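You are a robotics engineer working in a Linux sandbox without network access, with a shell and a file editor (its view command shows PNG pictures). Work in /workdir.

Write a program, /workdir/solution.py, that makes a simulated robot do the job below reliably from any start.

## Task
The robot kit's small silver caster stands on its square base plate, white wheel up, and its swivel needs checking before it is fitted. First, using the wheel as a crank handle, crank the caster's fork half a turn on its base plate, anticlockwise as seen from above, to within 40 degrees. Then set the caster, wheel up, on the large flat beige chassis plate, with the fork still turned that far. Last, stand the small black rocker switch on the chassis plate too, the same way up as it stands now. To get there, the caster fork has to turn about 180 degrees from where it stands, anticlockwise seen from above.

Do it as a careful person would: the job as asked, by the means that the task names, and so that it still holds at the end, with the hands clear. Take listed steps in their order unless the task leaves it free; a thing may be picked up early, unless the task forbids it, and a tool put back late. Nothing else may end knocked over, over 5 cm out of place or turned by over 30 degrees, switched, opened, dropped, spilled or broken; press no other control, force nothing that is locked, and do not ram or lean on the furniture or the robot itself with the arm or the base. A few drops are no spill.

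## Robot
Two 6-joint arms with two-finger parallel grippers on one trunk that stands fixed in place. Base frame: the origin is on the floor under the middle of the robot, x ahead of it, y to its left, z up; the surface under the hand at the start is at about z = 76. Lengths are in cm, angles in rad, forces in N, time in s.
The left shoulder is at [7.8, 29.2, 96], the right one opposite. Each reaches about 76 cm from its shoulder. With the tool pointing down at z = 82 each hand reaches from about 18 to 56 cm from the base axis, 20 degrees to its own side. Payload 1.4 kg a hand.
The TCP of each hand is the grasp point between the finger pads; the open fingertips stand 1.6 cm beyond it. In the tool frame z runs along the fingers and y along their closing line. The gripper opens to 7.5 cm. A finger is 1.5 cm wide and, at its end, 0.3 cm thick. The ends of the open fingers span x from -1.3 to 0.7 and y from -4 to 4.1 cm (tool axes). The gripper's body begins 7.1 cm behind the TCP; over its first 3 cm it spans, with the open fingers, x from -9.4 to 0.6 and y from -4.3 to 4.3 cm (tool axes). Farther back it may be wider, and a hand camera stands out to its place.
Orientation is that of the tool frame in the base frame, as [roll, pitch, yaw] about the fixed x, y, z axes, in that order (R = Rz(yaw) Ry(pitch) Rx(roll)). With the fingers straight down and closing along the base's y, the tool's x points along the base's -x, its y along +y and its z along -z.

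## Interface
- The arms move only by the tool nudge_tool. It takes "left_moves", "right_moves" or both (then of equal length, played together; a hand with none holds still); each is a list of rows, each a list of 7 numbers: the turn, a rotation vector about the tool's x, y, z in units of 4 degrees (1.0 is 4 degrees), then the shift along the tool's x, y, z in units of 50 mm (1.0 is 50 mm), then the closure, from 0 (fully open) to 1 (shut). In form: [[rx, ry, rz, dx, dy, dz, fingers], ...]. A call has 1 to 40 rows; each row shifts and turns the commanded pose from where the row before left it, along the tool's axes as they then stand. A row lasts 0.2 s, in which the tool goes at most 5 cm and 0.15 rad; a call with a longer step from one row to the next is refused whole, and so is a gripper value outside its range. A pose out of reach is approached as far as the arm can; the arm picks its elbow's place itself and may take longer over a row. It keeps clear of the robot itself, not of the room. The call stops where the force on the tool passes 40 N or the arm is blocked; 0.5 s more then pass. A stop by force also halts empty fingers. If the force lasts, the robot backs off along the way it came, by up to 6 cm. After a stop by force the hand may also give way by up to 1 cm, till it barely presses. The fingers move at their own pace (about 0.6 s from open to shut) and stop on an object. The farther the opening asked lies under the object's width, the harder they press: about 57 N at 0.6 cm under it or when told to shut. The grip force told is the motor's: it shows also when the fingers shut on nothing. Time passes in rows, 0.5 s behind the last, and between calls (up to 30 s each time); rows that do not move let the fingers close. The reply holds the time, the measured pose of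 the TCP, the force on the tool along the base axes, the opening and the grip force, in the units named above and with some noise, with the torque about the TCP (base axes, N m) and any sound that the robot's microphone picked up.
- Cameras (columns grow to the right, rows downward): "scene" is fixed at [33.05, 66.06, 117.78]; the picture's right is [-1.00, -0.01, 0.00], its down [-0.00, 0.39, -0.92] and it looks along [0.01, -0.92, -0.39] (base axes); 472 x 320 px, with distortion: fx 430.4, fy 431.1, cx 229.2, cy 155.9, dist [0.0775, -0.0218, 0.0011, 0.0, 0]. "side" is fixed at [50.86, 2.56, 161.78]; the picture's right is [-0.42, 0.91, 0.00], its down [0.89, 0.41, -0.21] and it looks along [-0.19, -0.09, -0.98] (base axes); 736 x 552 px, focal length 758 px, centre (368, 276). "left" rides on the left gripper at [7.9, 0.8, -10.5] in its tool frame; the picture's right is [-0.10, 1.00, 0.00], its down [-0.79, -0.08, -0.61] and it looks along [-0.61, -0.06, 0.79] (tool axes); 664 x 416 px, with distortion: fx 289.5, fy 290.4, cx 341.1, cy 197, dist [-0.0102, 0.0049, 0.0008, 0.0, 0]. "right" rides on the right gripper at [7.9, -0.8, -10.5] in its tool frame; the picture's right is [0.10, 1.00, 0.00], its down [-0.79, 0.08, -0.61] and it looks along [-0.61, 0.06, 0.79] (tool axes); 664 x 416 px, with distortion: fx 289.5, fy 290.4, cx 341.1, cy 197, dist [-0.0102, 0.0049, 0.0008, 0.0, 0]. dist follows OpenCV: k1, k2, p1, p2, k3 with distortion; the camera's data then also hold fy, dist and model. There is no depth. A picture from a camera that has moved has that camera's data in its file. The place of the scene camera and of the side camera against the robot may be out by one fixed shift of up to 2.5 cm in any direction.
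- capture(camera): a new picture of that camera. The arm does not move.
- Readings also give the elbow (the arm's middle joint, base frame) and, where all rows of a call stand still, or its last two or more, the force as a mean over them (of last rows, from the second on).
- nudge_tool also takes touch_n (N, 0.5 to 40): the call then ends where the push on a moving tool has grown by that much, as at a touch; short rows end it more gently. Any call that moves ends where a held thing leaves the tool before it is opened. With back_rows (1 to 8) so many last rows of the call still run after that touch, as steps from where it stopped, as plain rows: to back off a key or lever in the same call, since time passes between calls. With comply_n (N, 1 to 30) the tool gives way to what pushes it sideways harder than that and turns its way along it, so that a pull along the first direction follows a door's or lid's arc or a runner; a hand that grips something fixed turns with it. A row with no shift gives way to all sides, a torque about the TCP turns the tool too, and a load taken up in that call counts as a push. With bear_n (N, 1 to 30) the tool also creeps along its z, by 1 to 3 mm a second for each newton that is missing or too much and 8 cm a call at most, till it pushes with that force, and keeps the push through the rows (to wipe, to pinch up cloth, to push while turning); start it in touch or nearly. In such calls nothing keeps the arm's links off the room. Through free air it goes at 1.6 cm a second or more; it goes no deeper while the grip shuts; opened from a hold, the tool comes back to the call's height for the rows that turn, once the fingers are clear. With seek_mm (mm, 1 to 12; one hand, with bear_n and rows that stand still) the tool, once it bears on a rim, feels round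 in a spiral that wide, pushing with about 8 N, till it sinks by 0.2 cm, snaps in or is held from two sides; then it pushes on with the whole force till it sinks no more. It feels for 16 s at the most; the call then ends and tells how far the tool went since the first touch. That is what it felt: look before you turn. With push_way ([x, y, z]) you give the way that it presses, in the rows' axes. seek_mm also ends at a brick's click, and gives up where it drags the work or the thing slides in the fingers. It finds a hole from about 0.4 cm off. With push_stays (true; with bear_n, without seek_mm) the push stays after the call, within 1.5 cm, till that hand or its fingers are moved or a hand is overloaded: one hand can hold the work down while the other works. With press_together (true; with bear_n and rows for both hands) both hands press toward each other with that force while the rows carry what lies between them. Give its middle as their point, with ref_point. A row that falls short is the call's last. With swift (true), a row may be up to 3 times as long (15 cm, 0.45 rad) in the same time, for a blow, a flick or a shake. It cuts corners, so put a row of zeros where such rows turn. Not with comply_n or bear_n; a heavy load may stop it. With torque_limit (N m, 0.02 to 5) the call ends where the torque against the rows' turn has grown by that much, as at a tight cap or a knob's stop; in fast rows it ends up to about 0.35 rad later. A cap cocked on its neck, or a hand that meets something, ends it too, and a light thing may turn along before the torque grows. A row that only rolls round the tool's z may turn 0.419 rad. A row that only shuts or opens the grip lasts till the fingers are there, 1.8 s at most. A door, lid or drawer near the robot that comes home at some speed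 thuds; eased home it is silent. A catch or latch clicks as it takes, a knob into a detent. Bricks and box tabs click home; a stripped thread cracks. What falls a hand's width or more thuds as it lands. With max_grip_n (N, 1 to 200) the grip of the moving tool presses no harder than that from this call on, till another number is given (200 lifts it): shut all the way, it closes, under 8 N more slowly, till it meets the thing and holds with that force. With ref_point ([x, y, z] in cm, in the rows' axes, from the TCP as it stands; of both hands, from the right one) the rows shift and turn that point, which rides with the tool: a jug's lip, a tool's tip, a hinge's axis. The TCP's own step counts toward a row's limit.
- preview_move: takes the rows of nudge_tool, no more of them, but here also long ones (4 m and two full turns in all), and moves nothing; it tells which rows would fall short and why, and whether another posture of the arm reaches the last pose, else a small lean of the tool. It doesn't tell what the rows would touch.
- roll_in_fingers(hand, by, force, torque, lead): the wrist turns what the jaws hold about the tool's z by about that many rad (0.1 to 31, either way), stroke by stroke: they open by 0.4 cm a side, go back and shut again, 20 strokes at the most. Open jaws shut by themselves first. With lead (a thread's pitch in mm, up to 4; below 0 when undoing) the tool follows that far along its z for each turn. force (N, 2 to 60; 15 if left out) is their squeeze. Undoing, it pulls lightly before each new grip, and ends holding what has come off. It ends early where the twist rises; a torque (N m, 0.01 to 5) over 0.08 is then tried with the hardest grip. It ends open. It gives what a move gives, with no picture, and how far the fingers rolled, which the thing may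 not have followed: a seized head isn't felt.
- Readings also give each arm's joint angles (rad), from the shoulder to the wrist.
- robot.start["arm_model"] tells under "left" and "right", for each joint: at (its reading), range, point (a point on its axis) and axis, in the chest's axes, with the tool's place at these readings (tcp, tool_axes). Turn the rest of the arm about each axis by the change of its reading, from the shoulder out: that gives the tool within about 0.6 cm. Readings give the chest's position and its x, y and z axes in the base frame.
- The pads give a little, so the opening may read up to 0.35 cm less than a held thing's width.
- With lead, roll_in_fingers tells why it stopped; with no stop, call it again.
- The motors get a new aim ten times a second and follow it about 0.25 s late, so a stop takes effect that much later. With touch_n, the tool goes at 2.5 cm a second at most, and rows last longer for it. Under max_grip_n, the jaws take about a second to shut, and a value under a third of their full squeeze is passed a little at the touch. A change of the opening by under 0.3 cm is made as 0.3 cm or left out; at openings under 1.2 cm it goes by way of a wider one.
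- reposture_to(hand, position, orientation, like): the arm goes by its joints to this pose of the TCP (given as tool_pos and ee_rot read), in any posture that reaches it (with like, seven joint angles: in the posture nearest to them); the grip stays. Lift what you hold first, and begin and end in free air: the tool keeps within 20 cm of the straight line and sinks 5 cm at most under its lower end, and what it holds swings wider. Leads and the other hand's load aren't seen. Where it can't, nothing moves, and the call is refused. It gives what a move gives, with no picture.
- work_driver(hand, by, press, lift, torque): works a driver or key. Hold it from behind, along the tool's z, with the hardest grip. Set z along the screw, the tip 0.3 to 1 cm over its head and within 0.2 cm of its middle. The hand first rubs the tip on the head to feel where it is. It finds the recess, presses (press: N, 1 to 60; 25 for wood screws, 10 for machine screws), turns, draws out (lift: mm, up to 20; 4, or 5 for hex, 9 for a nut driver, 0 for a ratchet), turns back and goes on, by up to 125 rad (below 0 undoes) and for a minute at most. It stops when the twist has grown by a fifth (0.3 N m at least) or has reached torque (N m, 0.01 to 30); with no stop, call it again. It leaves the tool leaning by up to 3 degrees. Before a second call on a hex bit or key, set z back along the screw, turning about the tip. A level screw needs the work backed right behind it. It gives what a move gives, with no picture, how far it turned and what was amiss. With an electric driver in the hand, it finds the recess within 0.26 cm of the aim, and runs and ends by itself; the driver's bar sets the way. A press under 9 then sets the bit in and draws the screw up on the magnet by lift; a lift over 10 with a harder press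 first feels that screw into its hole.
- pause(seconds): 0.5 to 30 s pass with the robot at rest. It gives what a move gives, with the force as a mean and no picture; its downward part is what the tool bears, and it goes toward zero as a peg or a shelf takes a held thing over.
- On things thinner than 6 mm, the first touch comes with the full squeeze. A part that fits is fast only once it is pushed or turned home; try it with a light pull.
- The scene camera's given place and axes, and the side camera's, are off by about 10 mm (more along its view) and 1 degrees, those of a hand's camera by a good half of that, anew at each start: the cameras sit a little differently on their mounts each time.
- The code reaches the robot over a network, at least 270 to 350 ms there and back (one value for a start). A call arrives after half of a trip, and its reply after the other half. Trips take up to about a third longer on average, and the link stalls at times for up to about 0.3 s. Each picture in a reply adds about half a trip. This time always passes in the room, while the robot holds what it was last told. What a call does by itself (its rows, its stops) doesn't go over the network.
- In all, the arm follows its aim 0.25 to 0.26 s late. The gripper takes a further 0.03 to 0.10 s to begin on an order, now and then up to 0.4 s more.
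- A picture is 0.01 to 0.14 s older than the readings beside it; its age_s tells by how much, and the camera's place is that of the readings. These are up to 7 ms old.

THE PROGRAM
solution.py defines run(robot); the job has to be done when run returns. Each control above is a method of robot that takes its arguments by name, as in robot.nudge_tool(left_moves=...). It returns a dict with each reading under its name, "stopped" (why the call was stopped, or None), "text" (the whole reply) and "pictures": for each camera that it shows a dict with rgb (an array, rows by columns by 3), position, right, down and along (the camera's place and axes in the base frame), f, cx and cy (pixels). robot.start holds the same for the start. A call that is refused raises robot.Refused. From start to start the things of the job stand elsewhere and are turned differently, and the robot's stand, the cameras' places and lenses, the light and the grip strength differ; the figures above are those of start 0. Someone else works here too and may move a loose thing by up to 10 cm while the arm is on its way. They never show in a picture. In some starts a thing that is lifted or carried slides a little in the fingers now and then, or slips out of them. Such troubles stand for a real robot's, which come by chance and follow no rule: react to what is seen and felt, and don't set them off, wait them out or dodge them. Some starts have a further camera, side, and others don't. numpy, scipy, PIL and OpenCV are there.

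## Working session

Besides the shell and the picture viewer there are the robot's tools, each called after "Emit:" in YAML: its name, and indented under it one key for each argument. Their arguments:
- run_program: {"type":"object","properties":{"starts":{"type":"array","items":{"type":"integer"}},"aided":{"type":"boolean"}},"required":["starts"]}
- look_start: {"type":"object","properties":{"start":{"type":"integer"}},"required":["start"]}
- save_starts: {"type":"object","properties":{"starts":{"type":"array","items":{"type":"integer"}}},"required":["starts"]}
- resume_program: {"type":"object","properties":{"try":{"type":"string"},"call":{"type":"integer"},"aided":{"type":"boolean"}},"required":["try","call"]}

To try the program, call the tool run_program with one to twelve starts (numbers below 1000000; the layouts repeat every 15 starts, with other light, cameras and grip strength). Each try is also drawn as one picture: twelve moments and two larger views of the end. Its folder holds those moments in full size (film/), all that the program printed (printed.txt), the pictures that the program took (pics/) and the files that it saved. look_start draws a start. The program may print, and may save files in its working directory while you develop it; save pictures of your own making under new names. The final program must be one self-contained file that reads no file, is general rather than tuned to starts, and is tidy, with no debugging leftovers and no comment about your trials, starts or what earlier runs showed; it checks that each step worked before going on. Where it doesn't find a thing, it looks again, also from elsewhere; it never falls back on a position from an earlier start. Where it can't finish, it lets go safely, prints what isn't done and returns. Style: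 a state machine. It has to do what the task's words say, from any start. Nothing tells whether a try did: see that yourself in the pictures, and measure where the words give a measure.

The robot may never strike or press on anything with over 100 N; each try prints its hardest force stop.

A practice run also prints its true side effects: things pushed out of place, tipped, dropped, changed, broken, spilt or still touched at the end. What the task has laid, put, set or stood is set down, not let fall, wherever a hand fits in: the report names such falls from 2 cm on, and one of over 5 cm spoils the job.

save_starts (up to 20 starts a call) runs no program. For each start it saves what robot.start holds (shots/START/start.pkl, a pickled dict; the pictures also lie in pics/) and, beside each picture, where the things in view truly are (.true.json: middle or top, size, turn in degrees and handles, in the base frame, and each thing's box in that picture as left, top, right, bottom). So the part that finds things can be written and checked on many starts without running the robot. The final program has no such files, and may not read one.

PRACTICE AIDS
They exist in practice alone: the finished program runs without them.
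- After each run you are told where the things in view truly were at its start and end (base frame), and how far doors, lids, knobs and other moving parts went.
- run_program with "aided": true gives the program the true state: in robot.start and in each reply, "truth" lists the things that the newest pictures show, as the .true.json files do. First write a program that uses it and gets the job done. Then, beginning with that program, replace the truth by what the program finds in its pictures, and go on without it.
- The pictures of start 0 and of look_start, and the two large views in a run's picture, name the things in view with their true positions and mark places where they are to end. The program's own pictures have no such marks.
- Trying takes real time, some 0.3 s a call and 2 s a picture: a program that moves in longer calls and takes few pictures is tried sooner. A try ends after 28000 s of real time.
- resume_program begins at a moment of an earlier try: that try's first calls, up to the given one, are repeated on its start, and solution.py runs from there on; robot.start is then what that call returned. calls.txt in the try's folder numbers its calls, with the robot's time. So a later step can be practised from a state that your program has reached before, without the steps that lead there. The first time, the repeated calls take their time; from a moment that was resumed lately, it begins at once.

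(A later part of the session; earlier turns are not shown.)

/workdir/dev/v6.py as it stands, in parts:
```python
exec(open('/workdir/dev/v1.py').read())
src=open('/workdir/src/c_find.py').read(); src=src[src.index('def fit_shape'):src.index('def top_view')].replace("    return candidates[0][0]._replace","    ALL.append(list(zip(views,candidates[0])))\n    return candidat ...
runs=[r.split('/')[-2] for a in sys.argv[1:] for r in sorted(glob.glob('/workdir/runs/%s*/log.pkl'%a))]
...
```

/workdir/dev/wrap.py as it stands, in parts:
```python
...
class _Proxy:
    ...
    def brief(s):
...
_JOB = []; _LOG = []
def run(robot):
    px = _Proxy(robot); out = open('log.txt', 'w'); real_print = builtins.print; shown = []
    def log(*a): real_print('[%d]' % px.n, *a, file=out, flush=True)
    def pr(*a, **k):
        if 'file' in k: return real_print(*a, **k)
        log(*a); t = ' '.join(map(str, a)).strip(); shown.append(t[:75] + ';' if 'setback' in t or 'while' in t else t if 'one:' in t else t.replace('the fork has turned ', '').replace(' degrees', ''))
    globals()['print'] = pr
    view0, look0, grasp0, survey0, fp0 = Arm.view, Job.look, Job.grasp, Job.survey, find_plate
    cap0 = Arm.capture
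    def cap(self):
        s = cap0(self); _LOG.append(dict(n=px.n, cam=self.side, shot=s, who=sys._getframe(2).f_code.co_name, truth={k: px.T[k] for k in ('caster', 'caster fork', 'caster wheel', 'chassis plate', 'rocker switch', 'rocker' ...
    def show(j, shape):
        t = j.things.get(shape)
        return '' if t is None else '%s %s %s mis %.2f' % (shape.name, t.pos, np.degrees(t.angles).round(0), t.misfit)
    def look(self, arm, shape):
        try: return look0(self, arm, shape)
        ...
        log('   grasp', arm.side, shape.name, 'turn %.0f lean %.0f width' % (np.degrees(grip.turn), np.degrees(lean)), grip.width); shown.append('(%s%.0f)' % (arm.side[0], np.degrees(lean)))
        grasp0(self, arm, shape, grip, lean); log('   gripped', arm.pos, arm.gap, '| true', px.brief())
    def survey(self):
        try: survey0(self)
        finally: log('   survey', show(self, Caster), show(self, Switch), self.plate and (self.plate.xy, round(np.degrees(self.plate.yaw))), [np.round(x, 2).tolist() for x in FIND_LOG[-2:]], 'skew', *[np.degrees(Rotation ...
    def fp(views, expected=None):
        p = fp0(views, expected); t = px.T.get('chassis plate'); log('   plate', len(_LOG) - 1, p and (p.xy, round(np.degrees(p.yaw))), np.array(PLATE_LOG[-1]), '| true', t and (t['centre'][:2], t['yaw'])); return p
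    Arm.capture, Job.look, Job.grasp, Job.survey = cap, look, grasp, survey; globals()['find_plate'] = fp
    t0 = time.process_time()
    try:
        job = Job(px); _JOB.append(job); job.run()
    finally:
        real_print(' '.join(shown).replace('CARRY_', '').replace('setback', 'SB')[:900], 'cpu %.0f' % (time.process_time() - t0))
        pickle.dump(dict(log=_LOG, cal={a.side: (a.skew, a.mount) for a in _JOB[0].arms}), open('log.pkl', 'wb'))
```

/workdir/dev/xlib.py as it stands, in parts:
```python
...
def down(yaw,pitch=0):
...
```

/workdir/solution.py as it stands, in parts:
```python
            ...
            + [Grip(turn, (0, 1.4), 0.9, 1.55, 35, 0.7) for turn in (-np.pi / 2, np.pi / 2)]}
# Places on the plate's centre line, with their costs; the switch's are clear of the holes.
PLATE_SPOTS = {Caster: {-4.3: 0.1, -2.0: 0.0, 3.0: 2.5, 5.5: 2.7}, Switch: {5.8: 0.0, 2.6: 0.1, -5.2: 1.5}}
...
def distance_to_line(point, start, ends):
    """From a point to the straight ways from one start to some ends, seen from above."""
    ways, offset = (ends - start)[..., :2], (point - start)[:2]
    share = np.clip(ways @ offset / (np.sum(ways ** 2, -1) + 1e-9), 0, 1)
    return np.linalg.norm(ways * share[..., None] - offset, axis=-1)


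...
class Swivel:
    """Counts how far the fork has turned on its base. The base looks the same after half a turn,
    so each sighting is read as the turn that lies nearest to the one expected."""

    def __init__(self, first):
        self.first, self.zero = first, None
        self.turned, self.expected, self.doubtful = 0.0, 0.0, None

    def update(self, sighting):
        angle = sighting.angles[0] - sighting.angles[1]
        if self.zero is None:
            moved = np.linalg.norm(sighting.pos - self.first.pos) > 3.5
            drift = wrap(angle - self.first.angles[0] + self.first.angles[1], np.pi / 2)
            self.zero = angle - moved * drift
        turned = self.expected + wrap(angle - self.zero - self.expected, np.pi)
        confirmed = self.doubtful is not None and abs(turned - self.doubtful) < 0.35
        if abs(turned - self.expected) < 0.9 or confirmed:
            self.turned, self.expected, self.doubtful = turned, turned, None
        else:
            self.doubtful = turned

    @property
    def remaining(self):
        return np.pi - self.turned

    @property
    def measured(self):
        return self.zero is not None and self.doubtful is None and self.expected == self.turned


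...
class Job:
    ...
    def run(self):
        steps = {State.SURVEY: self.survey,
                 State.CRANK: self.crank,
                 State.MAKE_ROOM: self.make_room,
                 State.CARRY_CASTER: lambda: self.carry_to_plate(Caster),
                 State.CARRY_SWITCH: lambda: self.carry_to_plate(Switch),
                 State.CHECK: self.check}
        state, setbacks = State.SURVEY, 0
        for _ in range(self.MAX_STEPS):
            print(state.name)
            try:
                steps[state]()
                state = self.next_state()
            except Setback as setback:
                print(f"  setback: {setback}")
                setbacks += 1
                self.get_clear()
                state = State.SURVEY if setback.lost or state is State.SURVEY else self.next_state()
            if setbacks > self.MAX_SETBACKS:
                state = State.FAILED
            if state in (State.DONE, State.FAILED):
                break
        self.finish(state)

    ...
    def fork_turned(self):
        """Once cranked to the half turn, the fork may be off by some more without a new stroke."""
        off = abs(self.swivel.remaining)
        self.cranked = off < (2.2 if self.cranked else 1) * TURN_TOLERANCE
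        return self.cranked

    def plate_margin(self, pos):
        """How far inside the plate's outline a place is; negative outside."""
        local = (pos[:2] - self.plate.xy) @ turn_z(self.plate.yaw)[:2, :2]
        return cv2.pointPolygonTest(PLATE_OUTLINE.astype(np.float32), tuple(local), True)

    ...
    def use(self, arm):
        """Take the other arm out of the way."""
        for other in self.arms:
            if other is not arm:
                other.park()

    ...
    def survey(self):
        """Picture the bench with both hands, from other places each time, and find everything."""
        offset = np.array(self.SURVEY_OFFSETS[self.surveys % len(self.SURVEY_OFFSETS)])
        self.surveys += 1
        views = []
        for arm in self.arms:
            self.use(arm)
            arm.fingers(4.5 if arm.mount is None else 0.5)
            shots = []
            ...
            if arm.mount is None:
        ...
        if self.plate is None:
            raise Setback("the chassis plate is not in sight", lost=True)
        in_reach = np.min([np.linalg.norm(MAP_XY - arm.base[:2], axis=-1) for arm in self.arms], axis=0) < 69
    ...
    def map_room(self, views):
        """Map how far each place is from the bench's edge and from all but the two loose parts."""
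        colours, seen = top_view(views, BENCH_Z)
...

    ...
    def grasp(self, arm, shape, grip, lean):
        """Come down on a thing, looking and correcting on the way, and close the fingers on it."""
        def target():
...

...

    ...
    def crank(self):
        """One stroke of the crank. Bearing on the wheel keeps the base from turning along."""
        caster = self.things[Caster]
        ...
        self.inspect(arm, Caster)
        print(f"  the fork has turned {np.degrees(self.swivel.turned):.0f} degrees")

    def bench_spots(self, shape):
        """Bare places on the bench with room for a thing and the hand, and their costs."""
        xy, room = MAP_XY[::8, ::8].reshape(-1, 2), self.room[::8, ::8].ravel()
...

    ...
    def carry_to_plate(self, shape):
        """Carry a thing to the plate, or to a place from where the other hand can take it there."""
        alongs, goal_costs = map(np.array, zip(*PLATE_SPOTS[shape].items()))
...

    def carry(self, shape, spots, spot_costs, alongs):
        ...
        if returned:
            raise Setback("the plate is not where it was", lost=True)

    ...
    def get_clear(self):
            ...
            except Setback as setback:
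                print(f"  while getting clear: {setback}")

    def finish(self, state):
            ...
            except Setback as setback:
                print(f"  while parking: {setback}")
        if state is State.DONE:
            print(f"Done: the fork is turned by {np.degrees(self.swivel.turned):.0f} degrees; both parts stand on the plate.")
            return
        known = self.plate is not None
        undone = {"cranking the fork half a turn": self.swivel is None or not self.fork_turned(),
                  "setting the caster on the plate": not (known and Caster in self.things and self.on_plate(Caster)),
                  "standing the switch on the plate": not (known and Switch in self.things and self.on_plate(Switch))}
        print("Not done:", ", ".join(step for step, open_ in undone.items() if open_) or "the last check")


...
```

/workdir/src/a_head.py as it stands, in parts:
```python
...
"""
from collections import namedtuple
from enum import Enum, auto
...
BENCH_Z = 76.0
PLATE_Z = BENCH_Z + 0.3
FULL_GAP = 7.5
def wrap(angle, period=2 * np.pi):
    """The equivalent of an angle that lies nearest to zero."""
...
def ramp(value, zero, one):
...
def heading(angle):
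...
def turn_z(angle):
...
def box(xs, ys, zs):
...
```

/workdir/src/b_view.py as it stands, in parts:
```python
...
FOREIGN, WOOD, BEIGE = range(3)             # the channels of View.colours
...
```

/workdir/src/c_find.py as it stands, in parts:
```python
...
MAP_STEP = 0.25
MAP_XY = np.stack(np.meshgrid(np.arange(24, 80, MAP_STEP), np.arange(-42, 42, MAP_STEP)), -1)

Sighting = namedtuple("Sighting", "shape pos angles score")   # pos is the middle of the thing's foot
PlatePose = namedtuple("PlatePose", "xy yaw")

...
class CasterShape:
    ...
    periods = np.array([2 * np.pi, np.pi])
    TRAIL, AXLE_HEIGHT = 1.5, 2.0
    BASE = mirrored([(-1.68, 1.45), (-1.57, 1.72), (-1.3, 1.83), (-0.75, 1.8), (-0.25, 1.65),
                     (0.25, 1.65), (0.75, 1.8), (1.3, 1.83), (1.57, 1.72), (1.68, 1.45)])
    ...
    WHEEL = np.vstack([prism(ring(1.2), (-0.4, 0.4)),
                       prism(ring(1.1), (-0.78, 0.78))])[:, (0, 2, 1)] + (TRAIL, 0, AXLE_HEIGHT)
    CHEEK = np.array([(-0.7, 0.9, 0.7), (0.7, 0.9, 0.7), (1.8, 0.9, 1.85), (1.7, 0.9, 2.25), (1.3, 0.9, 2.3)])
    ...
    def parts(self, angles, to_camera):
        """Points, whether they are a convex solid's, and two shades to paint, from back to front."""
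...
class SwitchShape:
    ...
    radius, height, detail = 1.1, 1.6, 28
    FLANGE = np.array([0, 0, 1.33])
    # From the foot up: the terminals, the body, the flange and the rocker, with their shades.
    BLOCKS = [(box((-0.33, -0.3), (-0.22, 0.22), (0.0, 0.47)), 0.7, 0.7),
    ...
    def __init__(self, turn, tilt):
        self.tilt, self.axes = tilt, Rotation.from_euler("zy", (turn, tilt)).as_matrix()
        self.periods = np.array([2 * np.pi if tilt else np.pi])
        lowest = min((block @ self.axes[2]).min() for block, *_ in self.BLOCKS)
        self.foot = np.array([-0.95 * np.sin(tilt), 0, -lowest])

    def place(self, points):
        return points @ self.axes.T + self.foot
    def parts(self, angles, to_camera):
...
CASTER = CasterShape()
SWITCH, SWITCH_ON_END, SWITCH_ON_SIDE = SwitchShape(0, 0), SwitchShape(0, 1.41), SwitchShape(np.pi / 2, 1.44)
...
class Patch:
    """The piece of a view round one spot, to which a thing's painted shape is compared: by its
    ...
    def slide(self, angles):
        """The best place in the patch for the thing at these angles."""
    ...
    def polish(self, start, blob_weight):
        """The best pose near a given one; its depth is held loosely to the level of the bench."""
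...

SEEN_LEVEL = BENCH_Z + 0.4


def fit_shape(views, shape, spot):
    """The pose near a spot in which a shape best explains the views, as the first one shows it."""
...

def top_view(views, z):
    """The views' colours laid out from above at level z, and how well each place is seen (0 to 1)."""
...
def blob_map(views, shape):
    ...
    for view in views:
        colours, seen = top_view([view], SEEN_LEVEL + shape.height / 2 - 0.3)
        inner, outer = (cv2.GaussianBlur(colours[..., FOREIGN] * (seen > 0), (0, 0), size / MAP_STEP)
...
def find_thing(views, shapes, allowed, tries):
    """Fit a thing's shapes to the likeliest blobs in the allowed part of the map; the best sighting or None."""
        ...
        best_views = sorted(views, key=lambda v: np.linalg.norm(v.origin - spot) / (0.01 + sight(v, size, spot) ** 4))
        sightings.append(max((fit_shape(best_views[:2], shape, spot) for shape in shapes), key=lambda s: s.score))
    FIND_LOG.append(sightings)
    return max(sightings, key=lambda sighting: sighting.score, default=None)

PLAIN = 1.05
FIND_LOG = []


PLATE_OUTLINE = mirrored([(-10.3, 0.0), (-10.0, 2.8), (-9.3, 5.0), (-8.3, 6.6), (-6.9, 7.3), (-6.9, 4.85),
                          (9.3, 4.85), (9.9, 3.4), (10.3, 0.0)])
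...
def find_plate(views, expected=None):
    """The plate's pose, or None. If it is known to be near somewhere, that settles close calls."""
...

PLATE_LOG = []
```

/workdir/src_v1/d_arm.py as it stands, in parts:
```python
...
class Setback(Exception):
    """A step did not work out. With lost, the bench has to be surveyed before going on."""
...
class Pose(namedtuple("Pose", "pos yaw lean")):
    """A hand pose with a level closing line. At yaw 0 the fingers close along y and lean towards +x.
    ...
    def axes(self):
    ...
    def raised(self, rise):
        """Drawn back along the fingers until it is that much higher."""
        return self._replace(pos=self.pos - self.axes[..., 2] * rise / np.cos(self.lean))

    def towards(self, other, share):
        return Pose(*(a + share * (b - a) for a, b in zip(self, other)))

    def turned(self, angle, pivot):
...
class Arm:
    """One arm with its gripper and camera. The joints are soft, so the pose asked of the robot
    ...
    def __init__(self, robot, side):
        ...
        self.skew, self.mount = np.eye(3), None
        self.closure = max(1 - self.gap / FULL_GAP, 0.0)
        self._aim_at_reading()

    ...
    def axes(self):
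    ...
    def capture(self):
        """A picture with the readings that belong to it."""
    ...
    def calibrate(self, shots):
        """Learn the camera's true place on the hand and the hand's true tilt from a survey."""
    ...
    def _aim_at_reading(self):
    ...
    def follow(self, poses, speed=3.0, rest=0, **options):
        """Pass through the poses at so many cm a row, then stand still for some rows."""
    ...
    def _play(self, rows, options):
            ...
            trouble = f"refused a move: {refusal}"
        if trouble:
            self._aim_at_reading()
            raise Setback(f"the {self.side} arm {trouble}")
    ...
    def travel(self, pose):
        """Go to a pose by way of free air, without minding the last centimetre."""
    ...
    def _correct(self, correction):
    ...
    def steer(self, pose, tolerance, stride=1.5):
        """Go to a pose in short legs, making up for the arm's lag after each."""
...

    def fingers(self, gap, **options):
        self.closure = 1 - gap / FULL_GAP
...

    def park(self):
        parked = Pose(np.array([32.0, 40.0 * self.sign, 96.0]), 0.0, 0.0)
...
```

```bash
cd /workdir; python3 - <<'EOF'
s=open('src/c_find.py').read()
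s=s.replace('''Sighting = namedtuple("Sighting", "shape pos angles score")   # pos is the middle of the thing's foot
''','''SEEN_LEVEL = BENCH_Z + 0.3   # where things seem to stand, as the arms hang a little lower than read
PLAIN, SURE, FAINT = 1.05, 0.92, 0.55   # scores of sightings

# pos is the middle of the thing's foot; margin is the lead of its score over that of any other pose.
Sighting = namedtuple("Sighting", "shape pos angles score margin", defaults=(0.0, 0.0))
''').replace("SEEN_LEVEL = BENCH_Z + 0.4\n\n\n","").replace("PLAIN = 1.05\n","")
s=s.replace("np.arange(-42, 42, MAP_STEP)), -1)\n\nSEEN","np.arange(-42, 42, MAP_STEP)), -1)\nSEEN")
s=s.replace('''    TRAIL, AXLE_HEIGHT = 1.5, 2.0
''','''    handle = np.array([1.5, 0, 2.0])   # the wheel's centre
''').replace("+ (TRAIL, 0, AXLE_HEIGHT)","+ handle")
s=s.replace("    FLANGE = np.array([0, 0, 1.33])\n","")
s=s.replace('''        self.tilt, self.axes = tilt, Rotation''','''        self.turn, self.tilt, self.axes = turn, tilt, Rotation''')
s=s.replace('''-lowest])
''','''-lowest])
        self.handle = self.place(np.array([0, 0, 1.33]))   # the flange's centre
''')
old=s[s.index("def fit_shape"):s.index("def top_view")]
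new='''def alike(one, other):
    return one.shape is other.shape and np.abs(wrap(one.angles - other.angles, one.shape.periods)).max() < 0.6


def fit_shape(views, shape, spot):
    """The two poses near a spot in which a shape best explains the views, as the first view has them."""
    def score(fits):
        return np.mean([fit.score for fit in fits])

    patches = [Patch(view, shape, np.append(spot[:2], SEEN_LEVEL), 0.5, slack=1.6) for view in views]
    trials = product(*(np.arange(0, period - 0.1, np.pi / 6) for period in shape.periods))
    candidates = []
    for fits in sorted(([patch.slide(angles) for patch in patches] for angles in trials), key=score, reverse=True):
        if not any(alike(fits[0], other[0]) for other in candidates):
            candidates.append(fits)
    for count, fineness, blob_weight in ((2 * len(shape.periods), 0.5, 1.0), (2, 1.0, 0.0)):
        candidates = [[Patch(view, shape, fit.pos, fineness, slack=0.3).polish(fit, blob_weight)
                       for view, fit in zip(views, fits)] for fits in candidates[:count]]
        candidates.sort(key=score, reverse=True)
    return [fits[0]._replace(score=score(fits)) for fits in candidates]


def fit_thing(views, shapes, spot):
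    """The best sighting near a spot of a thing that has one of these shapes."""
    fits = [fit for shape in shapes for fit in fit_shape(views, shape, spot)]
    best = max(fits, key=lambda fit: fit.score)
    return best._replace(margin=best.score - max((fit.score for fit in fits if not alike(fit, best)), default=0))


'''
s=s.replace(old,new)
s=s.replace("        sightings.append(max((fit_shape(best_views[:2], shape, spot) for shape in shapes), key=lambda s: s.score))","        sightings.append(fit_thing(best_views[:2], shapes, spot))")
s=s.replace("SEEN_LEVEL + shape.height / 2 - 0.3","BENCH_Z + shape.height / 2")
s=s.replace("\nFIND_LOG = []\n","\nFIND_LOG = []").replace("None)\n\n\nFIND_LOG","None)\nFIND_LOG").replace("None)\n\nFIND_LOG = []","None)\nFIND_LOG = []\n").replace("None\n\nPLATE_LOG = []","None\nPLATE_LOG = []")
open('src/c_find.py','w').write(s)

s=open('src/d_arm.py').read()
s=s.replace('''        return self._replace(pos=self.pos - self.axes[..., 2] * rise / np.cos(self.lean))
''','''        return self._replace(pos=self.pos - self.axes[..., 2] * rise / np.cos(self.lean))

    def lifted(self, rise):
        return self._replace(pos=self.pos + (0, 0, rise))
''')
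s=s.replace('''        self.closure = max(1 - self.gap / FULL_GAP, 0.0)
''','''        self.closure, self.loaded = max(1 - self.gap / FULL_GAP, 0.0), False
''')
s=s.replace('''        if trouble:
            self._aim_at_reading()''','''        if self.loaded and self.gap < 0.5:
            self.loaded, trouble = False, "has lost what it held"
        if trouble:
            self._aim_at_reading()''')
old=s[s.index("    def fingers(self"):s.index("    def park(self")]
new='''    def open(self, gap):
        self.closure, self.loaded = 1 - gap / FULL_GAP, False
        self.follow([], rest=1)

    def grip(self):
        self.closure = 1.0
        self.follow([], rest=1, max_grip_n=20)
        self.loaded = True
        self.follow([], rest=2)

    def lower(self, expected_z):
        """Sink until the hand or its load rests: it stops, and the force grows beyond the friction
        felt while it sank freely. Then take back most of the push, but stay in touch."""
        heights, friction, lag = [self.pos[2]], self.upward_force + 4, 0.5
        while heights[-1] > expected_z - 2.0 and len(heights) < 30:
            near = heights[-1] < expected_z + 1.5
            step = 0.35 if near else 0.6
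            if not near:
                self._correct(0.5 * (self.pose.pos - self.pos) * (1, 1, 0))
            self.follow([self.pose.lifted(-step)], speed=0.4, rest=3)
            heights.append(self.pos[2])
            if len(heights) > 2 and heights[-3] - heights[-1] > 1.5 * step:
                friction, lag = self.upward_force, self.pos[2] - self.aim_pos[2]
            elif len(heights) > 3 and heights[-4] - heights[-1] < 0.45 and self.upward_force > friction + 2.3:
                push = max(self.pos[2] - self.aim_pos[2] - lag, 0)
                self.stay(lead=self.aim_pos + (0, 0, 0.65 * push) - self.pos)
                return
        raise Setback(f"the {self.side} hand feels nothing under it")

    def press(self):
        """Bear lightly on what the hand holds."""
        before = self.upward_force
        for depth in (1.2, 0.4, 0.4, 0.4, 0.4):
            self.follow([self.pose.lifted(-depth)], speed=0.4, rest=3)
            if self.upward_force > max(before, 0) + 4.5:
                break

    def stay(self, lead=(0, 0, 0)):
        """Want the hand where it is, and push no farther than by the lead."""
        self.pose, self.lead = self.pose._replace(pos=self.pos), np.array(lead, float)
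        self.follow([self.pose], speed=0.5)

'''
s=s.replace(old,new); open('src/d_arm.py','w').write(s)
s=open('src/a_head.py').read().replace("from collections import namedtuple","from collections import Counter, namedtuple"); open('src/a_head.py','w').write(s)
EOF
cat > src/e_job.py <<'EOF'

# ---------------------------------------------------------------- planning

class Grip(namedtuple("Grip", "shape turn width depth cost askew lean raises", defaults=(0.0, 0.0, 0.0, False))):
    """A way to hold a thing by its handle: the hand's yaw against the thing's bearing, the width
    between the pads, and how far beyond the TCP the handle lies. Fingers that come in askew swing
    the thing into line; a grip that raises turns a toppled thing upright on its way."""

    def pose(self, pos, bearing):
        reach, _, height = self.shape.handle
        spot = pos + np.stack([reach * np.cos(bearing), reach * np.sin(bearing), height + 0 * bearing], -1)
        return Pose(spot, wrap(bearing + self.turn + self.askew), self.lean).raised(self.depth * np.cos(self.lean))

    def thing_in(self, pose):
        """Where the thing is when the hand holds it so at this pose."""
        bearing = pose.yaw - self.turn - self.askew
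        pos = pose.pos - self.pose(np.zeros(3), bearing).pos
        return Sighting(self.shape, np.append(pos[:2], SEEN_LEVEL), np.full(len(self.shape.periods), bearing))

    @property
    def final(self):
        """The grip as it is when the thing is set down."""
        if self.raises:
            return Grip(SWITCH, self.shape.turn, self.width, self.depth, lean=self.lean + self.shape.tilt)
        return self._replace(askew=0.0)


def leaning(grips, max_lean):
    """The grips at each lean up to so many degrees; the more they lean, the more they cost."""
    return [grip._replace(lean=np.radians(lean), cost=grip.cost + 4 * (lean / max_lean) ** 2)
            for grip in grips for lean in range(0, max_lean + 1, 5)]


def grounded(grip):
    """The grip so deep that the fingertips touch the ground."""
    return grip._replace(depth=1.6 - (grip.shape.handle[2] - 0.6 * abs(np.sin(grip.lean))) / np.cos(grip.lean))


ALONG, ACROSS = (0, np.pi), (-np.pi / 2, np.pi / 2)
TOPPLED_WIDTHS = {SWITCH_ON_END: 1.05, SWITCH_ON_SIDE: 1.5}
# The crank grip pinches the wheel's tread. The wheel spins freely, so the caster is carried by the fork's cheeks.
TREAD_GRIPS = leaning([Grip(CASTER, turn, 2.4, 1.2) for turn in ACROSS], 20)
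CARRY_GRIPS = {
    CASTER: leaning([Grip(CASTER, turn, 1.9, 0.8, 8 * abs(askew), askew)
                     for turn in ALONG for askew in (0, -0.25, 0.25, -0.5, 0.5)], 50),
    SWITCH: leaning([Grip(SWITCH, turn, 1.05, 0.85) for turn in ALONG]
                    + [Grip(SWITCH, turn, 1.5, 0.85, 0.7) for turn in ACROSS], 40),
    **{shape: [grounded(grip) for grip in leaning([Grip(shape, turn, width, 0) for turn in ALONG], 40)]
       for shape, width in TOPPLED_WIDTHS.items()}}
RAISING_GRIPS = {shape: [grounded(Grip(shape, 0, width, 0, lean=-0.64, raises=True))]
                 for shape, width in TOPPLED_WIDTHS.items()}

# Places on the plate's centre line, with their costs; the switch's are clear of the holes.
PLATE_SPOTS = {CASTER: {-4.3: 0.1, -2.0: 0.0, 3.0: 2.5, 5.5: 2.7}, SWITCH: {5.8: 0.0, 2.6: 0.1, -5.2: 1.5}}
TURNS = np.radians(np.arange(-180, 180, 15))
HOVER, POISE = 4.8, 2.4          # heights over a grip from which the hand looks
CLEARANCE = 2.0                  # under a carried thing
APART = 6.5                      # room that the hand needs between the caster and the switch
RELAY_COST = 2.5
MAX_STROKE, TURN_TOLERANCE = np.radians(65), np.radians(12)
HAND_CORNERS = np.vstack([box((9.7,), (-2, 2), (-9.1,)), box((-9.4, -5), (-4.3, 0, 4.3), (-7.1,)),
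                          box((-2.5, 1), (-3, 3), (-2.5,)), box((0,), (-2.2, 2.2), (1.6,))])

Stroke = namedtuple("Stroke", "cost arm grip angle")
Carry = namedtuple("Carry", "cost arm grip spot turn clearance index")


def distance_to_line(point, start, ends):
    """From a point to the straight ways from one start to some ends, seen from above."""
    ways, offset = (ends - start)[..., :2], (point - start)[:2]
    share = np.clip(ways @ offset / (np.sum(ways ** 2, -1) + 1e-9), 0, 1)
    return np.linalg.norm(ways * share[..., None] - offset, axis=-1)


class Planner:
    """Chooses arms, grips and places for one thing, minding the other one and the grips that have
    failed. A cost is 0 for what is easy and infinite for what can't be done."""

    def __init__(self, arms, thing, other, failures):
        self.arms, self.thing, self.other, self.failures = arms, thing, other, failures

    def strain(self, arm, pose, slack=0.0):
        """The cost of coming down to a pose."""
        corners = pose.pos[..., None, :] + HAND_CORNERS @ np.swapaxes(pose.axes, -1, -2) - self.other.pos
        bumps = ((np.linalg.norm(corners[..., :2], axis=-1) < self.other.shape.radius + 1.0)
                 & (corners[..., 2] < self.other.shape.height + 1.0))
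        return np.maximum(arm.strain(pose, slack), 0.5 * arm.strain(pose.raised(HOVER), slack + 0.5)) + 4 * bumps.any(-1)

    def options(self, grips):
        return [(arm, grip, grip.cost + 0.6 * self.failures[arm, grip.shape, grip.turn])
                for arm, grip in product(self.arms, grips)]

    def viewpoint(self, tried_yaws):
        """The arm and the pose for a steep, near look at the thing from a side not yet tried."""
        def cost(choice):
            arm, pose = choice
            return (arm.strain(pose, -0.5) + 3 * pose.lean + 0.1 * np.linalg.norm(pose.pos - self.thing.pos)
                    + 0.02 * np.linalg.norm(arm.pos - pose.pos) + 0.1 * abs(pose.yaw - arm.pose.yaw)
                    + sum(ramp(abs(pose.yaw - yaw), 1.0, 0.0) * 2 for yaw in tried_yaws))

        middle = np.append(self.thing.pos[:2], SEEN_LEVEL + 1)
        poses = [Pose(middle, yaw, lean).raised(distance * np.cos(lean))
                 for yaw in TURNS[4:-3] for lean in np.radians(np.arange(0, 50, 5)) for distance in (8, 13)]
        return min(product(self.arms, poses), key=cost)

    def stroke(self, remaining):
        """The best next stroke of the crank; it is cut short where the arm's range ends."""
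        shares = np.linspace(0, 1, 9)
        angles = shares * remaining / np.ceil(abs(remaining) / MAX_STROKE)
        strokes = []
        for arm, grip, cost in self.options(TREAD_GRIPS):
            poses = grip.pose(self.thing.pos, self.thing.angles[0] + angles)
            cost += 0.01 * np.linalg.norm(arm.pos - self.thing.pos) + 0.05 * abs(poses.yaw[0] - arm.pose.yaw)
            costs = cost + np.maximum.accumulate(self.strain(arm, poses)) + 8 * (1 - shares)
            strokes += [Stroke(costs[k], arm, grip, angles[k]) for k in range(2, len(shares))]
        return min(strokes, key=lambda stroke: stroke.cost)

    def pick_costs(self, grips, spots, goals=None, goal_costs=None):
        """For the thing at each spot and turned by each of TURNS, the cost of taking it by one of
        the grips and, if there are goals, of setting it down on one of them."""
        best = np.full((len(spots), len(TURNS)), np.inf)
        for arm, grip, cost in self.options(grips):
            if goals is not None:
                cost += np.min(self.strain(arm, grip.final.pose(goals[:, None], TURNS)) + goal_costs[:, None])
            if np.isfinite(cost):
                picks = grip.pose(spots[:, None], self.thing.angles[0] + TURNS)
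                best = np.minimum(best, cost + self.strain(arm, picks, -0.7))
        return best

    def carry(self, grips, spots, spot_costs):
        """The cheapest way to take the thing to one of the spots. spot_costs has a row for each
        spot, and one column or one for each of TURNS."""
        thing, best = self.thing, Carry(np.inf, *[None] * 6)
        passing = distance_to_line(self.other.pos, thing.pos, spots) < APART - 1.5
        spot_costs = spot_costs + (passing + 0.02 * np.linalg.norm(spots - thing.pos, axis=-1))[:, None]
        for arm, grip, cost in self.options(grips):
            pick = grip.pose(thing.pos, thing.angles[0])
            cost += self.strain(arm, pick)
            if cost + spot_costs.min(initial=np.inf) >= best.cost:
                continue
            turns = wrap(TURNS + grip.final.turn - grip.turn - grip.askew)
            drops = grip.final.pose(spots[:, None], thing.angles[0] + TURNS)._replace(yaw=pick.yaw + turns)
            costs = cost + spot_costs + 0.2 * np.abs(turns) + self.strain(arm, drops)
            for share in (0.25, 0.5, 0.75):
                costs += 0.1 * arm.strain(pick.towards(drops, share).lifted(CLEARANCE), 0.5)
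            index, turn = np.unravel_index(costs.argmin(), costs.shape)
            if costs[index, turn] < best.cost:
                clearance = max(CLEARANCE, passing[index] * (self.other.shape.height + 1.3))
                best = Carry(costs[index, turn], arm, grip, spots[index], turns[turn], clearance, index)
        return best


# ---------------------------------------------------------------- the job

class Swivel:
    """Counts how far the fork has turned on its base. The base looks the same after half a turn,
    so each sighting is read as the turn that lies nearest to the one expected."""

    def __init__(self, first):
        self.first, self.zero = first, None
        self.turned, self.expected, self.doubtful = 0.0, 0.0, None

    def update(self, sighting):
        """Whether the sighting is believed; one that is far from the expected needs a second."""
        angle = sighting.angles[0] - sighting.angles[1]
        if self.zero is None:
            moved = np.linalg.norm(sighting.pos - self.first.pos) > 3.5
            drift = wrap(angle - self.first.angles[0] + self.first.angles[1], np.pi / 2)
            self.zero = angle - moved * drift
        turned = self.expected + wrap(angle - self.zero - self.expected, np.pi)
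        confirmed = self.doubtful is not None and abs(turned - self.doubtful) < 0.35
        if abs(turned - self.expected) < 0.9 or confirmed:
            self.turned, self.expected, self.doubtful = turned, turned, None
        else:
            self.doubtful = turned
        return self.doubtful is None

    @property
    def remaining(self):
        return np.pi - self.turned


class State(Enum):
    SURVEY = auto()
    INSPECT = auto()
    CRANK = auto()
    MAKE_ROOM = auto()
    CARRY_CASTER = auto()
    RAISE_SWITCH = auto()
    CARRY_SWITCH = auto()
    CHECK = auto()
    DONE = auto()
    FAILED = auto()


Hold = namedtuple("Hold", "arm grip home")   # home is the pose from which the thing was lifted, if it was
SHAPES = {"caster": [CASTER], "switch": [SWITCH, SWITCH_ON_END, SWITCH_ON_SIDE]}


class Job:
    MAX_STEPS, MAX_SETBACKS = 90, 20
    SURVEY_POINTS = ((33, 20), (43, 16), (42, 2), (33, 0))
    SURVEY_OFFSETS = ((0, 0, 0), (-3, -6, 1), (1, 7, -1), (-6, 2, -2))

    def __init__(self, robot):
        self.arms = [Arm(robot, side) for side in ("left", "right")]
        self.arm, self.hold = None, None
        self.things, self.plate, self.room, self.swivel = {}, None, None, None
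        self.unsure, self.failures = [], Counter()
        self.surveys, self.handled, self.cranked, self.checked = 0, set(), False, False

    def run(self):
        steps = {State.SURVEY: self.survey,
                 State.INSPECT: self.inspect,
                 State.CRANK: self.crank,
                 State.MAKE_ROOM: self.make_room,
                 State.CARRY_CASTER: lambda: self.carry_to_plate("caster"),
                 State.RAISE_SWITCH: self.raise_switch,
                 State.CARRY_SWITCH: lambda: self.carry_to_plate("switch"),
                 State.CHECK: self.check}
        state, setbacks = State.SURVEY, 0
        for _ in range(self.MAX_STEPS):
            print(state.name)
            try:
                steps[state]()
                state = self.next_state()
            except Setback as setback:
                print(f"  setback: {setback}")
                setbacks += 1
                self.get_clear()
                state = State.SURVEY if setback.lost or state is State.SURVEY else self.next_state()
            if setbacks > self.MAX_SETBACKS:
                state = State.FAILED
            if state in (State.DONE, State.FAILED):
                break
        self.finish(state)

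    def next_state(self):
        if self.unsure:
            return State.INSPECT
        if not self.fork_turned():
            crowded = np.linalg.norm(self.things["caster"].pos - self.things["switch"].pos) < APART - 0.5
            in_reach = np.isfinite(self.planner("caster").stroke(self.swivel.remaining).cost)
            return State.CRANK if in_reach and not crowded else State.MAKE_ROOM
        if not self.on_plate("caster"):
            return State.CARRY_CASTER
        if self.things["switch"].shape is not SWITCH:
            return State.RAISE_SWITCH
        if not self.on_plate("switch"):
            return State.CARRY_SWITCH
        return State.DONE if self.checked else State.CHECK

    def fork_turned(self):
        """Once cranked to the half turn, the fork may be off by some more without a new stroke."""
        self.cranked = abs(self.swivel.remaining) < (2.2 if self.cranked else 1) * TURN_TOLERANCE
        return self.cranked

    def plate_margin(self, pos):
        """How far inside the plate's outline a place is; negative outside."""
        local = (pos[:2] - self.plate.xy) @ turn_z(self.plate.yaw)[:2, :2]
        return cv2.pointPolygonTest(PLATE_OUTLINE.astype(np.float32), tuple(local), True)

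    def on_plate(self, name):
        return self.plate_margin(self.things[name].pos) > self.things[name].shape.radius - 0.2

    def plate_spot(self, along):
        return np.append(self.plate.xy + along * heading(self.plate.yaw), SEEN_LEVEL + PLATE_Z - BENCH_Z)

    def planner(self, name):
        other, = (thing for key, thing in self.things.items() if key != name)
        return Planner(self.arms, self.things[name], other, self.failures)

    def use(self, arm):
        """Take the other arm out of the way."""
        self.arm = arm
        for other in self.arms:
            if other is not arm:
                other.park()

    # -- looking

    def survey(self):
        """Picture the bench with both hands, from other places each time, and find everything."""
        offset = np.array(self.SURVEY_OFFSETS[self.surveys % len(self.SURVEY_OFFSETS)])
        self.surveys += 1
        views = []
        for arm in self.arms:
            self.use(arm)
            arm.open(4.5 if arm.mount is None else 0.5)
            shots = []
            for point in self.SURVEY_POINTS:
                arm.travel(Pose((np.append(point, 93.0) + offset) * (1, arm.sign, 1), 0.0, 0.2))
                shots.append(arm.capture())
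            if arm.mount is None:
                arm.calibrate(shots)
            views += map(arm.view, shots)
        self.plate = find_plate(views)
        if self.plate is None:
            raise Setback("the chassis plate is not in sight", lost=True)
        allowed = np.min([np.linalg.norm(MAP_XY - arm.base[:2], axis=-1) for arm in self.arms], axis=0) < 69
        for name, shapes in SHAPES.items():
            sighting = find_thing(views, shapes if name in self.handled else shapes[:1], allowed, tries=14)
            if sighting is None or sighting.score < SURE:
                raise Setback(f"the {name} is not in sight", lost=True)
            self.things[name] = sighting
            allowed &= np.linalg.norm(MAP_XY - sighting.pos[:2], axis=-1) > sighting.shape.radius
        self.swivel = self.swivel or Swivel(self.things["caster"])
        self.unsure = sorted(self.handled | {"caster"})
        self.map_room(views)

    def map_room(self, views):
        """Map how far each place is from the bench's edge and from all but the two loose parts."""
        colours, seen = top_view(views, BENCH_Z)
        bare = (cv2.GaussianBlur(colours[..., WOOD], (0, 0), 0.5 / MAP_STEP) > 0.55) & (seen > 0.2)
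        for shape, pos, *_ in self.things.values():
            smear = shape.height / 2
            bare |= np.linalg.norm(MAP_XY - pos[:2] - (smear, 0), axis=-1) < shape.radius + smear + 0.5
        self.room = MAP_STEP * cv2.distanceTransform(np.pad(bare, 1).astype(np.uint8), cv2.DIST_L2, 5)[1:-1, 1:-1]

    def look(self, views, shapes):
        """Find a thing again from nearby; gives how far it is from where it was."""
        name = shapes[0].name
        before = self.things[name]
        sighting = fit_thing(views, shapes, before.pos)
        if sighting.score < SURE:
            around = np.linalg.norm(MAP_XY - before.pos[:2], axis=-1) < 13
            found = find_thing(views[:1], shapes, around, tries=4) or sighting
            sighting = max(sighting, found, key=lambda candidate: candidate.score)
        shift = np.linalg.norm(sighting.pos - before.pos)
        if sighting.score < (FAINT if shift < 2 else SURE - 0.1):
            raise Setback(f"the {name} is not where it was", lost=True)
        self.things[name] = sighting._replace(
            angles=before.angles + wrap(sighting.angles - before.angles, sighting.shape.periods))
        return shift

    def inspect(self):
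        """Look at a thing, from one side after another, until it is plain how it stands."""
        name, views, yaws = self.unsure[0], [], []
        for _ in range(5):
            arm, pos = self.arm, self.things[name].pos
            ahead = arm.axes.T @ (pos - arm.pos)
            if views or self.checked or np.linalg.norm(ahead - (0, 0, 7.5)) > 3.5 or arm.pose.lean > 0.5:
                arm, pose = self.planner(name).viewpoint(yaws)
                self.use(arm)
                arm.travel(pose)
            if arm.gap < 3:
                arm.open(4.5)
            views, yaws = [arm.view()] + views[:name == "switch"], yaws + [arm.pose.yaw]
            self.look(views, SHAPES[name])
            if self.is_plain(self.things[name], views):
                break
        else:
            raise Setback(f"it is not plain how the {name} stands", lost=True)
        self.unsure.remove(name)
        if self.plate_margin(self.things[name].pos) > -2:
            self.plate = find_plate(views[:1], self.plate) or self.plate

    def is_plain(self, sighting, views):
        """Whether a sighting settles the fork's turn, or whether the switch stands or how it lies."""
        if sighting.shape is not CASTER:
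            return sighting.score > SURE and sighting.margin > (0.05 if len(views) > 1 else 0.15)
        ray = views[0].origin - sighting.pos
        return sighting.score > SURE - 0.1 and ray[2] > 0.53 * np.linalg.norm(ray) and self.swivel.update(sighting)

    def check(self):
        """Have both things on the plate looked at once more."""
        self.unsure, self.checked = ["switch", "caster"], True

    # -- handling

    def grasp(self, arm, grip):
        """Come down on a thing, looking and correcting on the way, and close the fingers on it."""
        name = grip.shape.name

        def target():
            pose = grip.pose(self.things[name].pos, self.things[name].angles[0])
            if not np.isfinite(self.planner(name).strain(arm, pose, slack=0.7)):
                raise Setback(f"the {name} needs another grip")
            return pose

        self.use(arm)
        self.checked, self.unsure = False, [name]
        self.failures[arm, grip.shape, grip.turn] += 1
        arm.open(grip.width + 2.2)
        if np.linalg.norm(arm.pos - target().raised(HOVER).pos) > 3 or abs(arm.pose.yaw - target().yaw) > 0.4:
            arm.travel(target().raised(HOVER))
        for rise, tolerance, leeway in ((HOVER, 0.7, 1.5), (POISE, 0.25, 0.5)):
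            for _ in range(3):
                arm.steer(target().raised(rise), tolerance, stride=2.0)
                shift = self.look([arm.view()], [grip.shape])
                if shift > (3.5 if rise == HOVER else 1.8) or abs(arm.pose.yaw - target().yaw) > 0.6:
                    raise Setback(f"the {name} has been moved")
                if shift < leeway and abs(arm.pose.yaw - target().yaw) < 0.2:
                    break
        if grip.shape in TOPPLED_WIDTHS:
            arm.steer(target().lifted(1.0), 0.17, stride=1.0)
            arm.lower(target().pos[2])
        else:
            arm.steer(target(), 0.17, stride=1.0)
        self.hold = Hold(arm, grip, None)
        self.handled.add(name)
        arm.grip()
        if abs(arm.gap - grip.width) > 0.3:
            raise Setback(f"the fingers closed to {arm.gap:.2f} cm on the {name}")

    def let_go(self):
        arm, grip, _ = self.hold
        self.things[grip.shape.name] = grip.final.thing_in(arm.pose._replace(pos=arm.pos))
        if arm.loaded:
            arm.open(min(arm.gap + 2.6, FULL_GAP))
        self.hold = None
        arm.steer(arm.pose.raised(POISE), 0.8, stride=1.2)
        arm.steer(arm.pose.raised(HOVER - POISE), 1.0, stride=3.0)

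    def crank(self):
        """One stroke of the crank. Bearing on the wheel keeps the base from turning along."""
        _, arm, grip, angle = self.planner("caster").stroke(self.swivel.remaining)
        print(f"  the fork has turned {np.degrees(self.swivel.turned):.0f} degrees")
        self.grasp(arm, grip)
        arm.press()
        self.swivel.expected += 0.7 * angle
        pivot = self.things["caster"].pos
        arm.follow([arm.pose.turned(share * angle, pivot) for share in np.linspace(0, 1, 15)[1:]], rest=2)
        arm.stay()
        self.let_go()
        self.failures.clear()

    def bench_spots(self, name):
        """Bare places on the bench with room for a thing and the hand, and their costs."""
        radius = self.things[name].shape.radius
        xy, room = MAP_XY[::8, ::8].reshape(-1, 2), self.room[::8, ::8].ravel()
        apart = np.linalg.norm(xy - self.planner(name).other.pos[:2], axis=-1)
        reach = np.min([np.linalg.norm(xy - arm.base[:2], axis=-1) for arm in self.arms], axis=0)
        fit = (room > radius + 1.8) & (apart > APART + 1.5) & (reach < 56) & (np.abs(xy[:, 1]) < 28)
        costs = ramp(room, radius + 3.3, radius + 1.8) + 0.03 * np.linalg.norm(xy - self.plate.xy, axis=-1)
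        return np.insert(xy[fit], 2, SEEN_LEVEL, axis=1), costs[fit, None]

    def make_room(self):
        """Set the caster where the hand has the reach and the room to crank it all the way round."""
        planner, (spots, costs) = self.planner("caster"), self.bench_spots("caster")
        costs = costs + planner.pick_costs(TREAD_GRIPS, spots).max(axis=1, keepdims=True)
        self.carry(planner.carry(CARRY_GRIPS[CASTER], spots, costs))

    def raise_switch(self):
        """Stand the toppled switch up on the bench, or first lay it so that a hand can do that."""
        planner, (spots, costs) = self.planner("switch"), self.bench_spots("switch")
        shape = planner.thing.shape
        onward = planner.pick_costs(RAISING_GRIPS[shape], spots)
        plans = (planner.carry(RAISING_GRIPS[shape], spots, costs),
                 planner.carry(CARRY_GRIPS[shape], spots, RELAY_COST + costs + onward))
        self.carry(min(plans, key=lambda plan: plan.cost))

    def carry_to_plate(self, name):
        """Carry a thing to the plate, or to a place from where the other hand can take it there."""
        planner, (spots, costs) = self.planner(name), self.bench_spots(name)
        grips = CARRY_GRIPS[planner.thing.shape]
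        alongs, goal_costs = map(np.array, zip(*PLATE_SPOTS[planner.thing.shape].items()))
        goals = np.array([self.plate_spot(along) for along in alongs])
        goal_costs[np.linalg.norm(goals - planner.other.pos, axis=-1) < APART - 0.5] = np.inf
        direct = planner.carry(grips, goals, goal_costs[:, None])
        if direct.cost > RELAY_COST:
            relay = planner.carry(grips, spots, RELAY_COST + costs + planner.pick_costs(grips, spots, goals, goal_costs))
            if relay.cost <= direct.cost:
                self.carry(relay)
                return
        self.carry(direct, alongs[direct.index])

    def carry(self, plan, along=None):
        """Take a thing to a spot. If that lies along the plate, it follows the plate as seen on arrival."""
        cost, arm, grip, spot, turn, clearance, _ = plan
        if not np.isfinite(cost):
            raise Setback("no hand can take the thing further", lost=True)
        self.grasp(arm, grip)
        self.hold = self.hold._replace(home=arm.pose)
        yaw = arm.pose.yaw + turn
        arm.steer(arm.pose.lifted(clearance), 0.6, stride=1.0)
        for _ in range(3):
            drop = grip.final.pose(spot, yaw - grip.final.turn)._replace(yaw=yaw)
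            if not np.isfinite(arm.strain(drop, slack=0.9)):
                raise Setback(f"the place for the {grip.shape.name} is out of reach", lost=True)
            arm.steer(drop.lifted(clearance), 0.35, stride=2.0)
            if along is None:
                break
            plate = find_plate([arm.view()], self.plate)
            if plate is None or (self.on_plate("caster") and np.linalg.norm(plate.xy - self.plate.xy) > 3):
                raise Setback("the plate is not where it was", lost=True)
            self.plate, before = plate, spot
            spot = self.plate_spot(along)
            if np.linalg.norm(spot - before) < 0.5:
                break
        arm.lower(drop.pos[2])
        self.let_go()
        self.failures.clear()

    # -- troubles and the end

    def get_clear(self):
        """Put back whatever is held, or failing that set it down where it is; then let go and rise."""
        for attempt in range(5):
            try:
                if self.hold is not None:
                    arm, _, home = self.hold
                    arm.follow([], rest=4)
                    if arm.loaded and home is not None and attempt < 4:
                        if attempt < 2:
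                            arm.steer(home.lifted(max(arm.pos[2] - home.pos[2], CLEARANCE)), 0.5, stride=2.0)
                        arm.lower(home.pos[2])
                    self.let_go()
                for arm in self.arms:
                    if arm.pos[2] < BENCH_Z + 6:
                        arm.stay()
                        arm.follow([arm.pose.raised(BENCH_Z + 8 - arm.pos[2])], speed=1.0)
                return
            except Setback as setback:
                print(f"  while getting clear: {setback}")

    def finish(self, state):
        for arm in self.arms:
            try:
                arm.park()
            except Setback as setback:
                print(f"  while parking: {setback}")
        if state is State.DONE:
            print(f"Done: the fork is turned by {np.degrees(self.swivel.turned):.0f} degrees; both parts stand on the plate.")
            return
        placed = {name for name, thing in self.things.items()
                  if self.plate and self.on_plate(name) and thing.shape is SHAPES[name][0] and name not in self.unsure}
        steps = {"cranking the fork half a turn": self.swivel and self.fork_turned(),
                 "setting the caster on the plate": "caster" in placed,
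                 "standing the switch on the plate": "switch" in placed}
        print("Not done:", ", ".join(step for step, done in steps.items() if not done) or "the last check")


def run(robot):
    Job(robot).run()
EOF
cat dev/build.sh
python3 - <<'EOF'
s=open('/workdir/dev/wrap.py').read()
a=s.index("    view0, look0"); b=s.index("    t0 = time.process_time()")
new='''    look0, grasp0, survey0, fp0, cap0, lower0, plain0 = Job.look, Job.grasp, Job.survey, find_plate, Arm.capture, Arm.lower, Job.is_plain
    NAMES = {CASTER: 'caster', SWITCH: 'switch', SWITCH_ON_END: 'switchE', SWITCH_ON_SIDE: 'switchS'}
    def cap(self):
        s = cap0(self); _LOG.append(dict(n=px.n, cam=self.side, shot=s, who=sys._getframe(2).f_code.co_name, truth={k: px.T[k] for k in ('caster', 'caster fork', 'caster wheel', 'chassis plate', 'rocker switch', 'rocker') if k in px.T})); return s
    def show(j, name):
        t = j.things.get(name)
        return '' if t is None else '%s %s %s sc %.2f mg %.2f' % (NAMES[t.shape], t.pos, np.degrees(t.angles).round(0), t.score, t.margin)
    def look(self, views, shapes):
        try: return look0(self, views, shapes)
        finally: log('   look', len(_LOG) - 1, self.arm.side[0], 'z%.1f' % self.arm.pos[2], show(self, shapes[0].name), '| true', px.brief())
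    def plain(self, s, views):
        r = plain0(self, s, views); log('   plain', r, 'swivel %.0f' % np.degrees(self.swivel.turned))
        if not r: shown.append('?')
        return r
    def grasp(self, arm, grip):
        log('   grasp', arm.side, NAMES[grip.shape], 'turn %.0f askew %.0f lean %.0f width' % tuple(np.degrees([grip.turn, grip.askew, grip.lean])), grip.width); shown.append('(%s%.0f%s)' % (arm.side[0], np.degrees(grip.lean), NAMES[grip.shape][6:]))
        grasp0(self, arm, grip); log('   gripped', arm.pos, arm.gap, '| true', px.brief())
    def survey(self):
        try: survey0(self)
        finally: log('   survey', show(self, 'caster'), show(self, 'switch'), self.plate and (self.plate.xy, round(np.degrees(self.plate.yaw))), [[round(float(s.score), 2) for s in x] for x in FIND_LOG[-2:]], 'skew', *[np.degrees(Rotation.from_matrix(a.skew).as_rotvec()).round(1) for a in self.arms])
    def fp(views, expected=None):
        p = fp0(views, expected); t = px.T.get('chassis plate'); log('   plate', len(_LOG) - 1, p and (p.xy, round(np.degrees(p.yaw))), np.array(PLATE_LOG[-1]), '| true', t and (t['centre'][:2], t['yaw'])); return p
    drops = [_DROPS]
    def lower(self, z):
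        j = _JOB[0]
        if drops[0] and self.loaded and j.hold.grip.shape is SWITCH:
            drops[0] -= 1; shown.append('DROP'); self.open(3.0); raise Setback('dropped on purpose')
        lower0(self, z); log('   lowered', self.pos, 'expected %.2f' % z, '| true', px.brief())
    Arm.capture, Job.look, Job.grasp, Job.survey, Arm.lower, Job.is_plain = cap, look, grasp, survey, lower, plain; globals()['find_plate'] = fp
'''
s=s[:a]+new+s[b:]
s=s.replace("replace('CARRY_', '')","replace('INSPECT ', '').replace('CARRY_', '')")
open('/workdir/dev/wrap.py','w').write(s)
EOF
```

```text
cd /workdir
if [ "$1" = dev ]; then cat src/[a-e]_*.py dev/wrap.py > solution.py; else cat src/[a-e]_*.py | grep -v '_LOG' > solution.py; fi
python -c "import ast;ast.parse(open('solution.py').read())" && python -m pyflakes solution.py 2>/dev/null; wc -l solution.py
```

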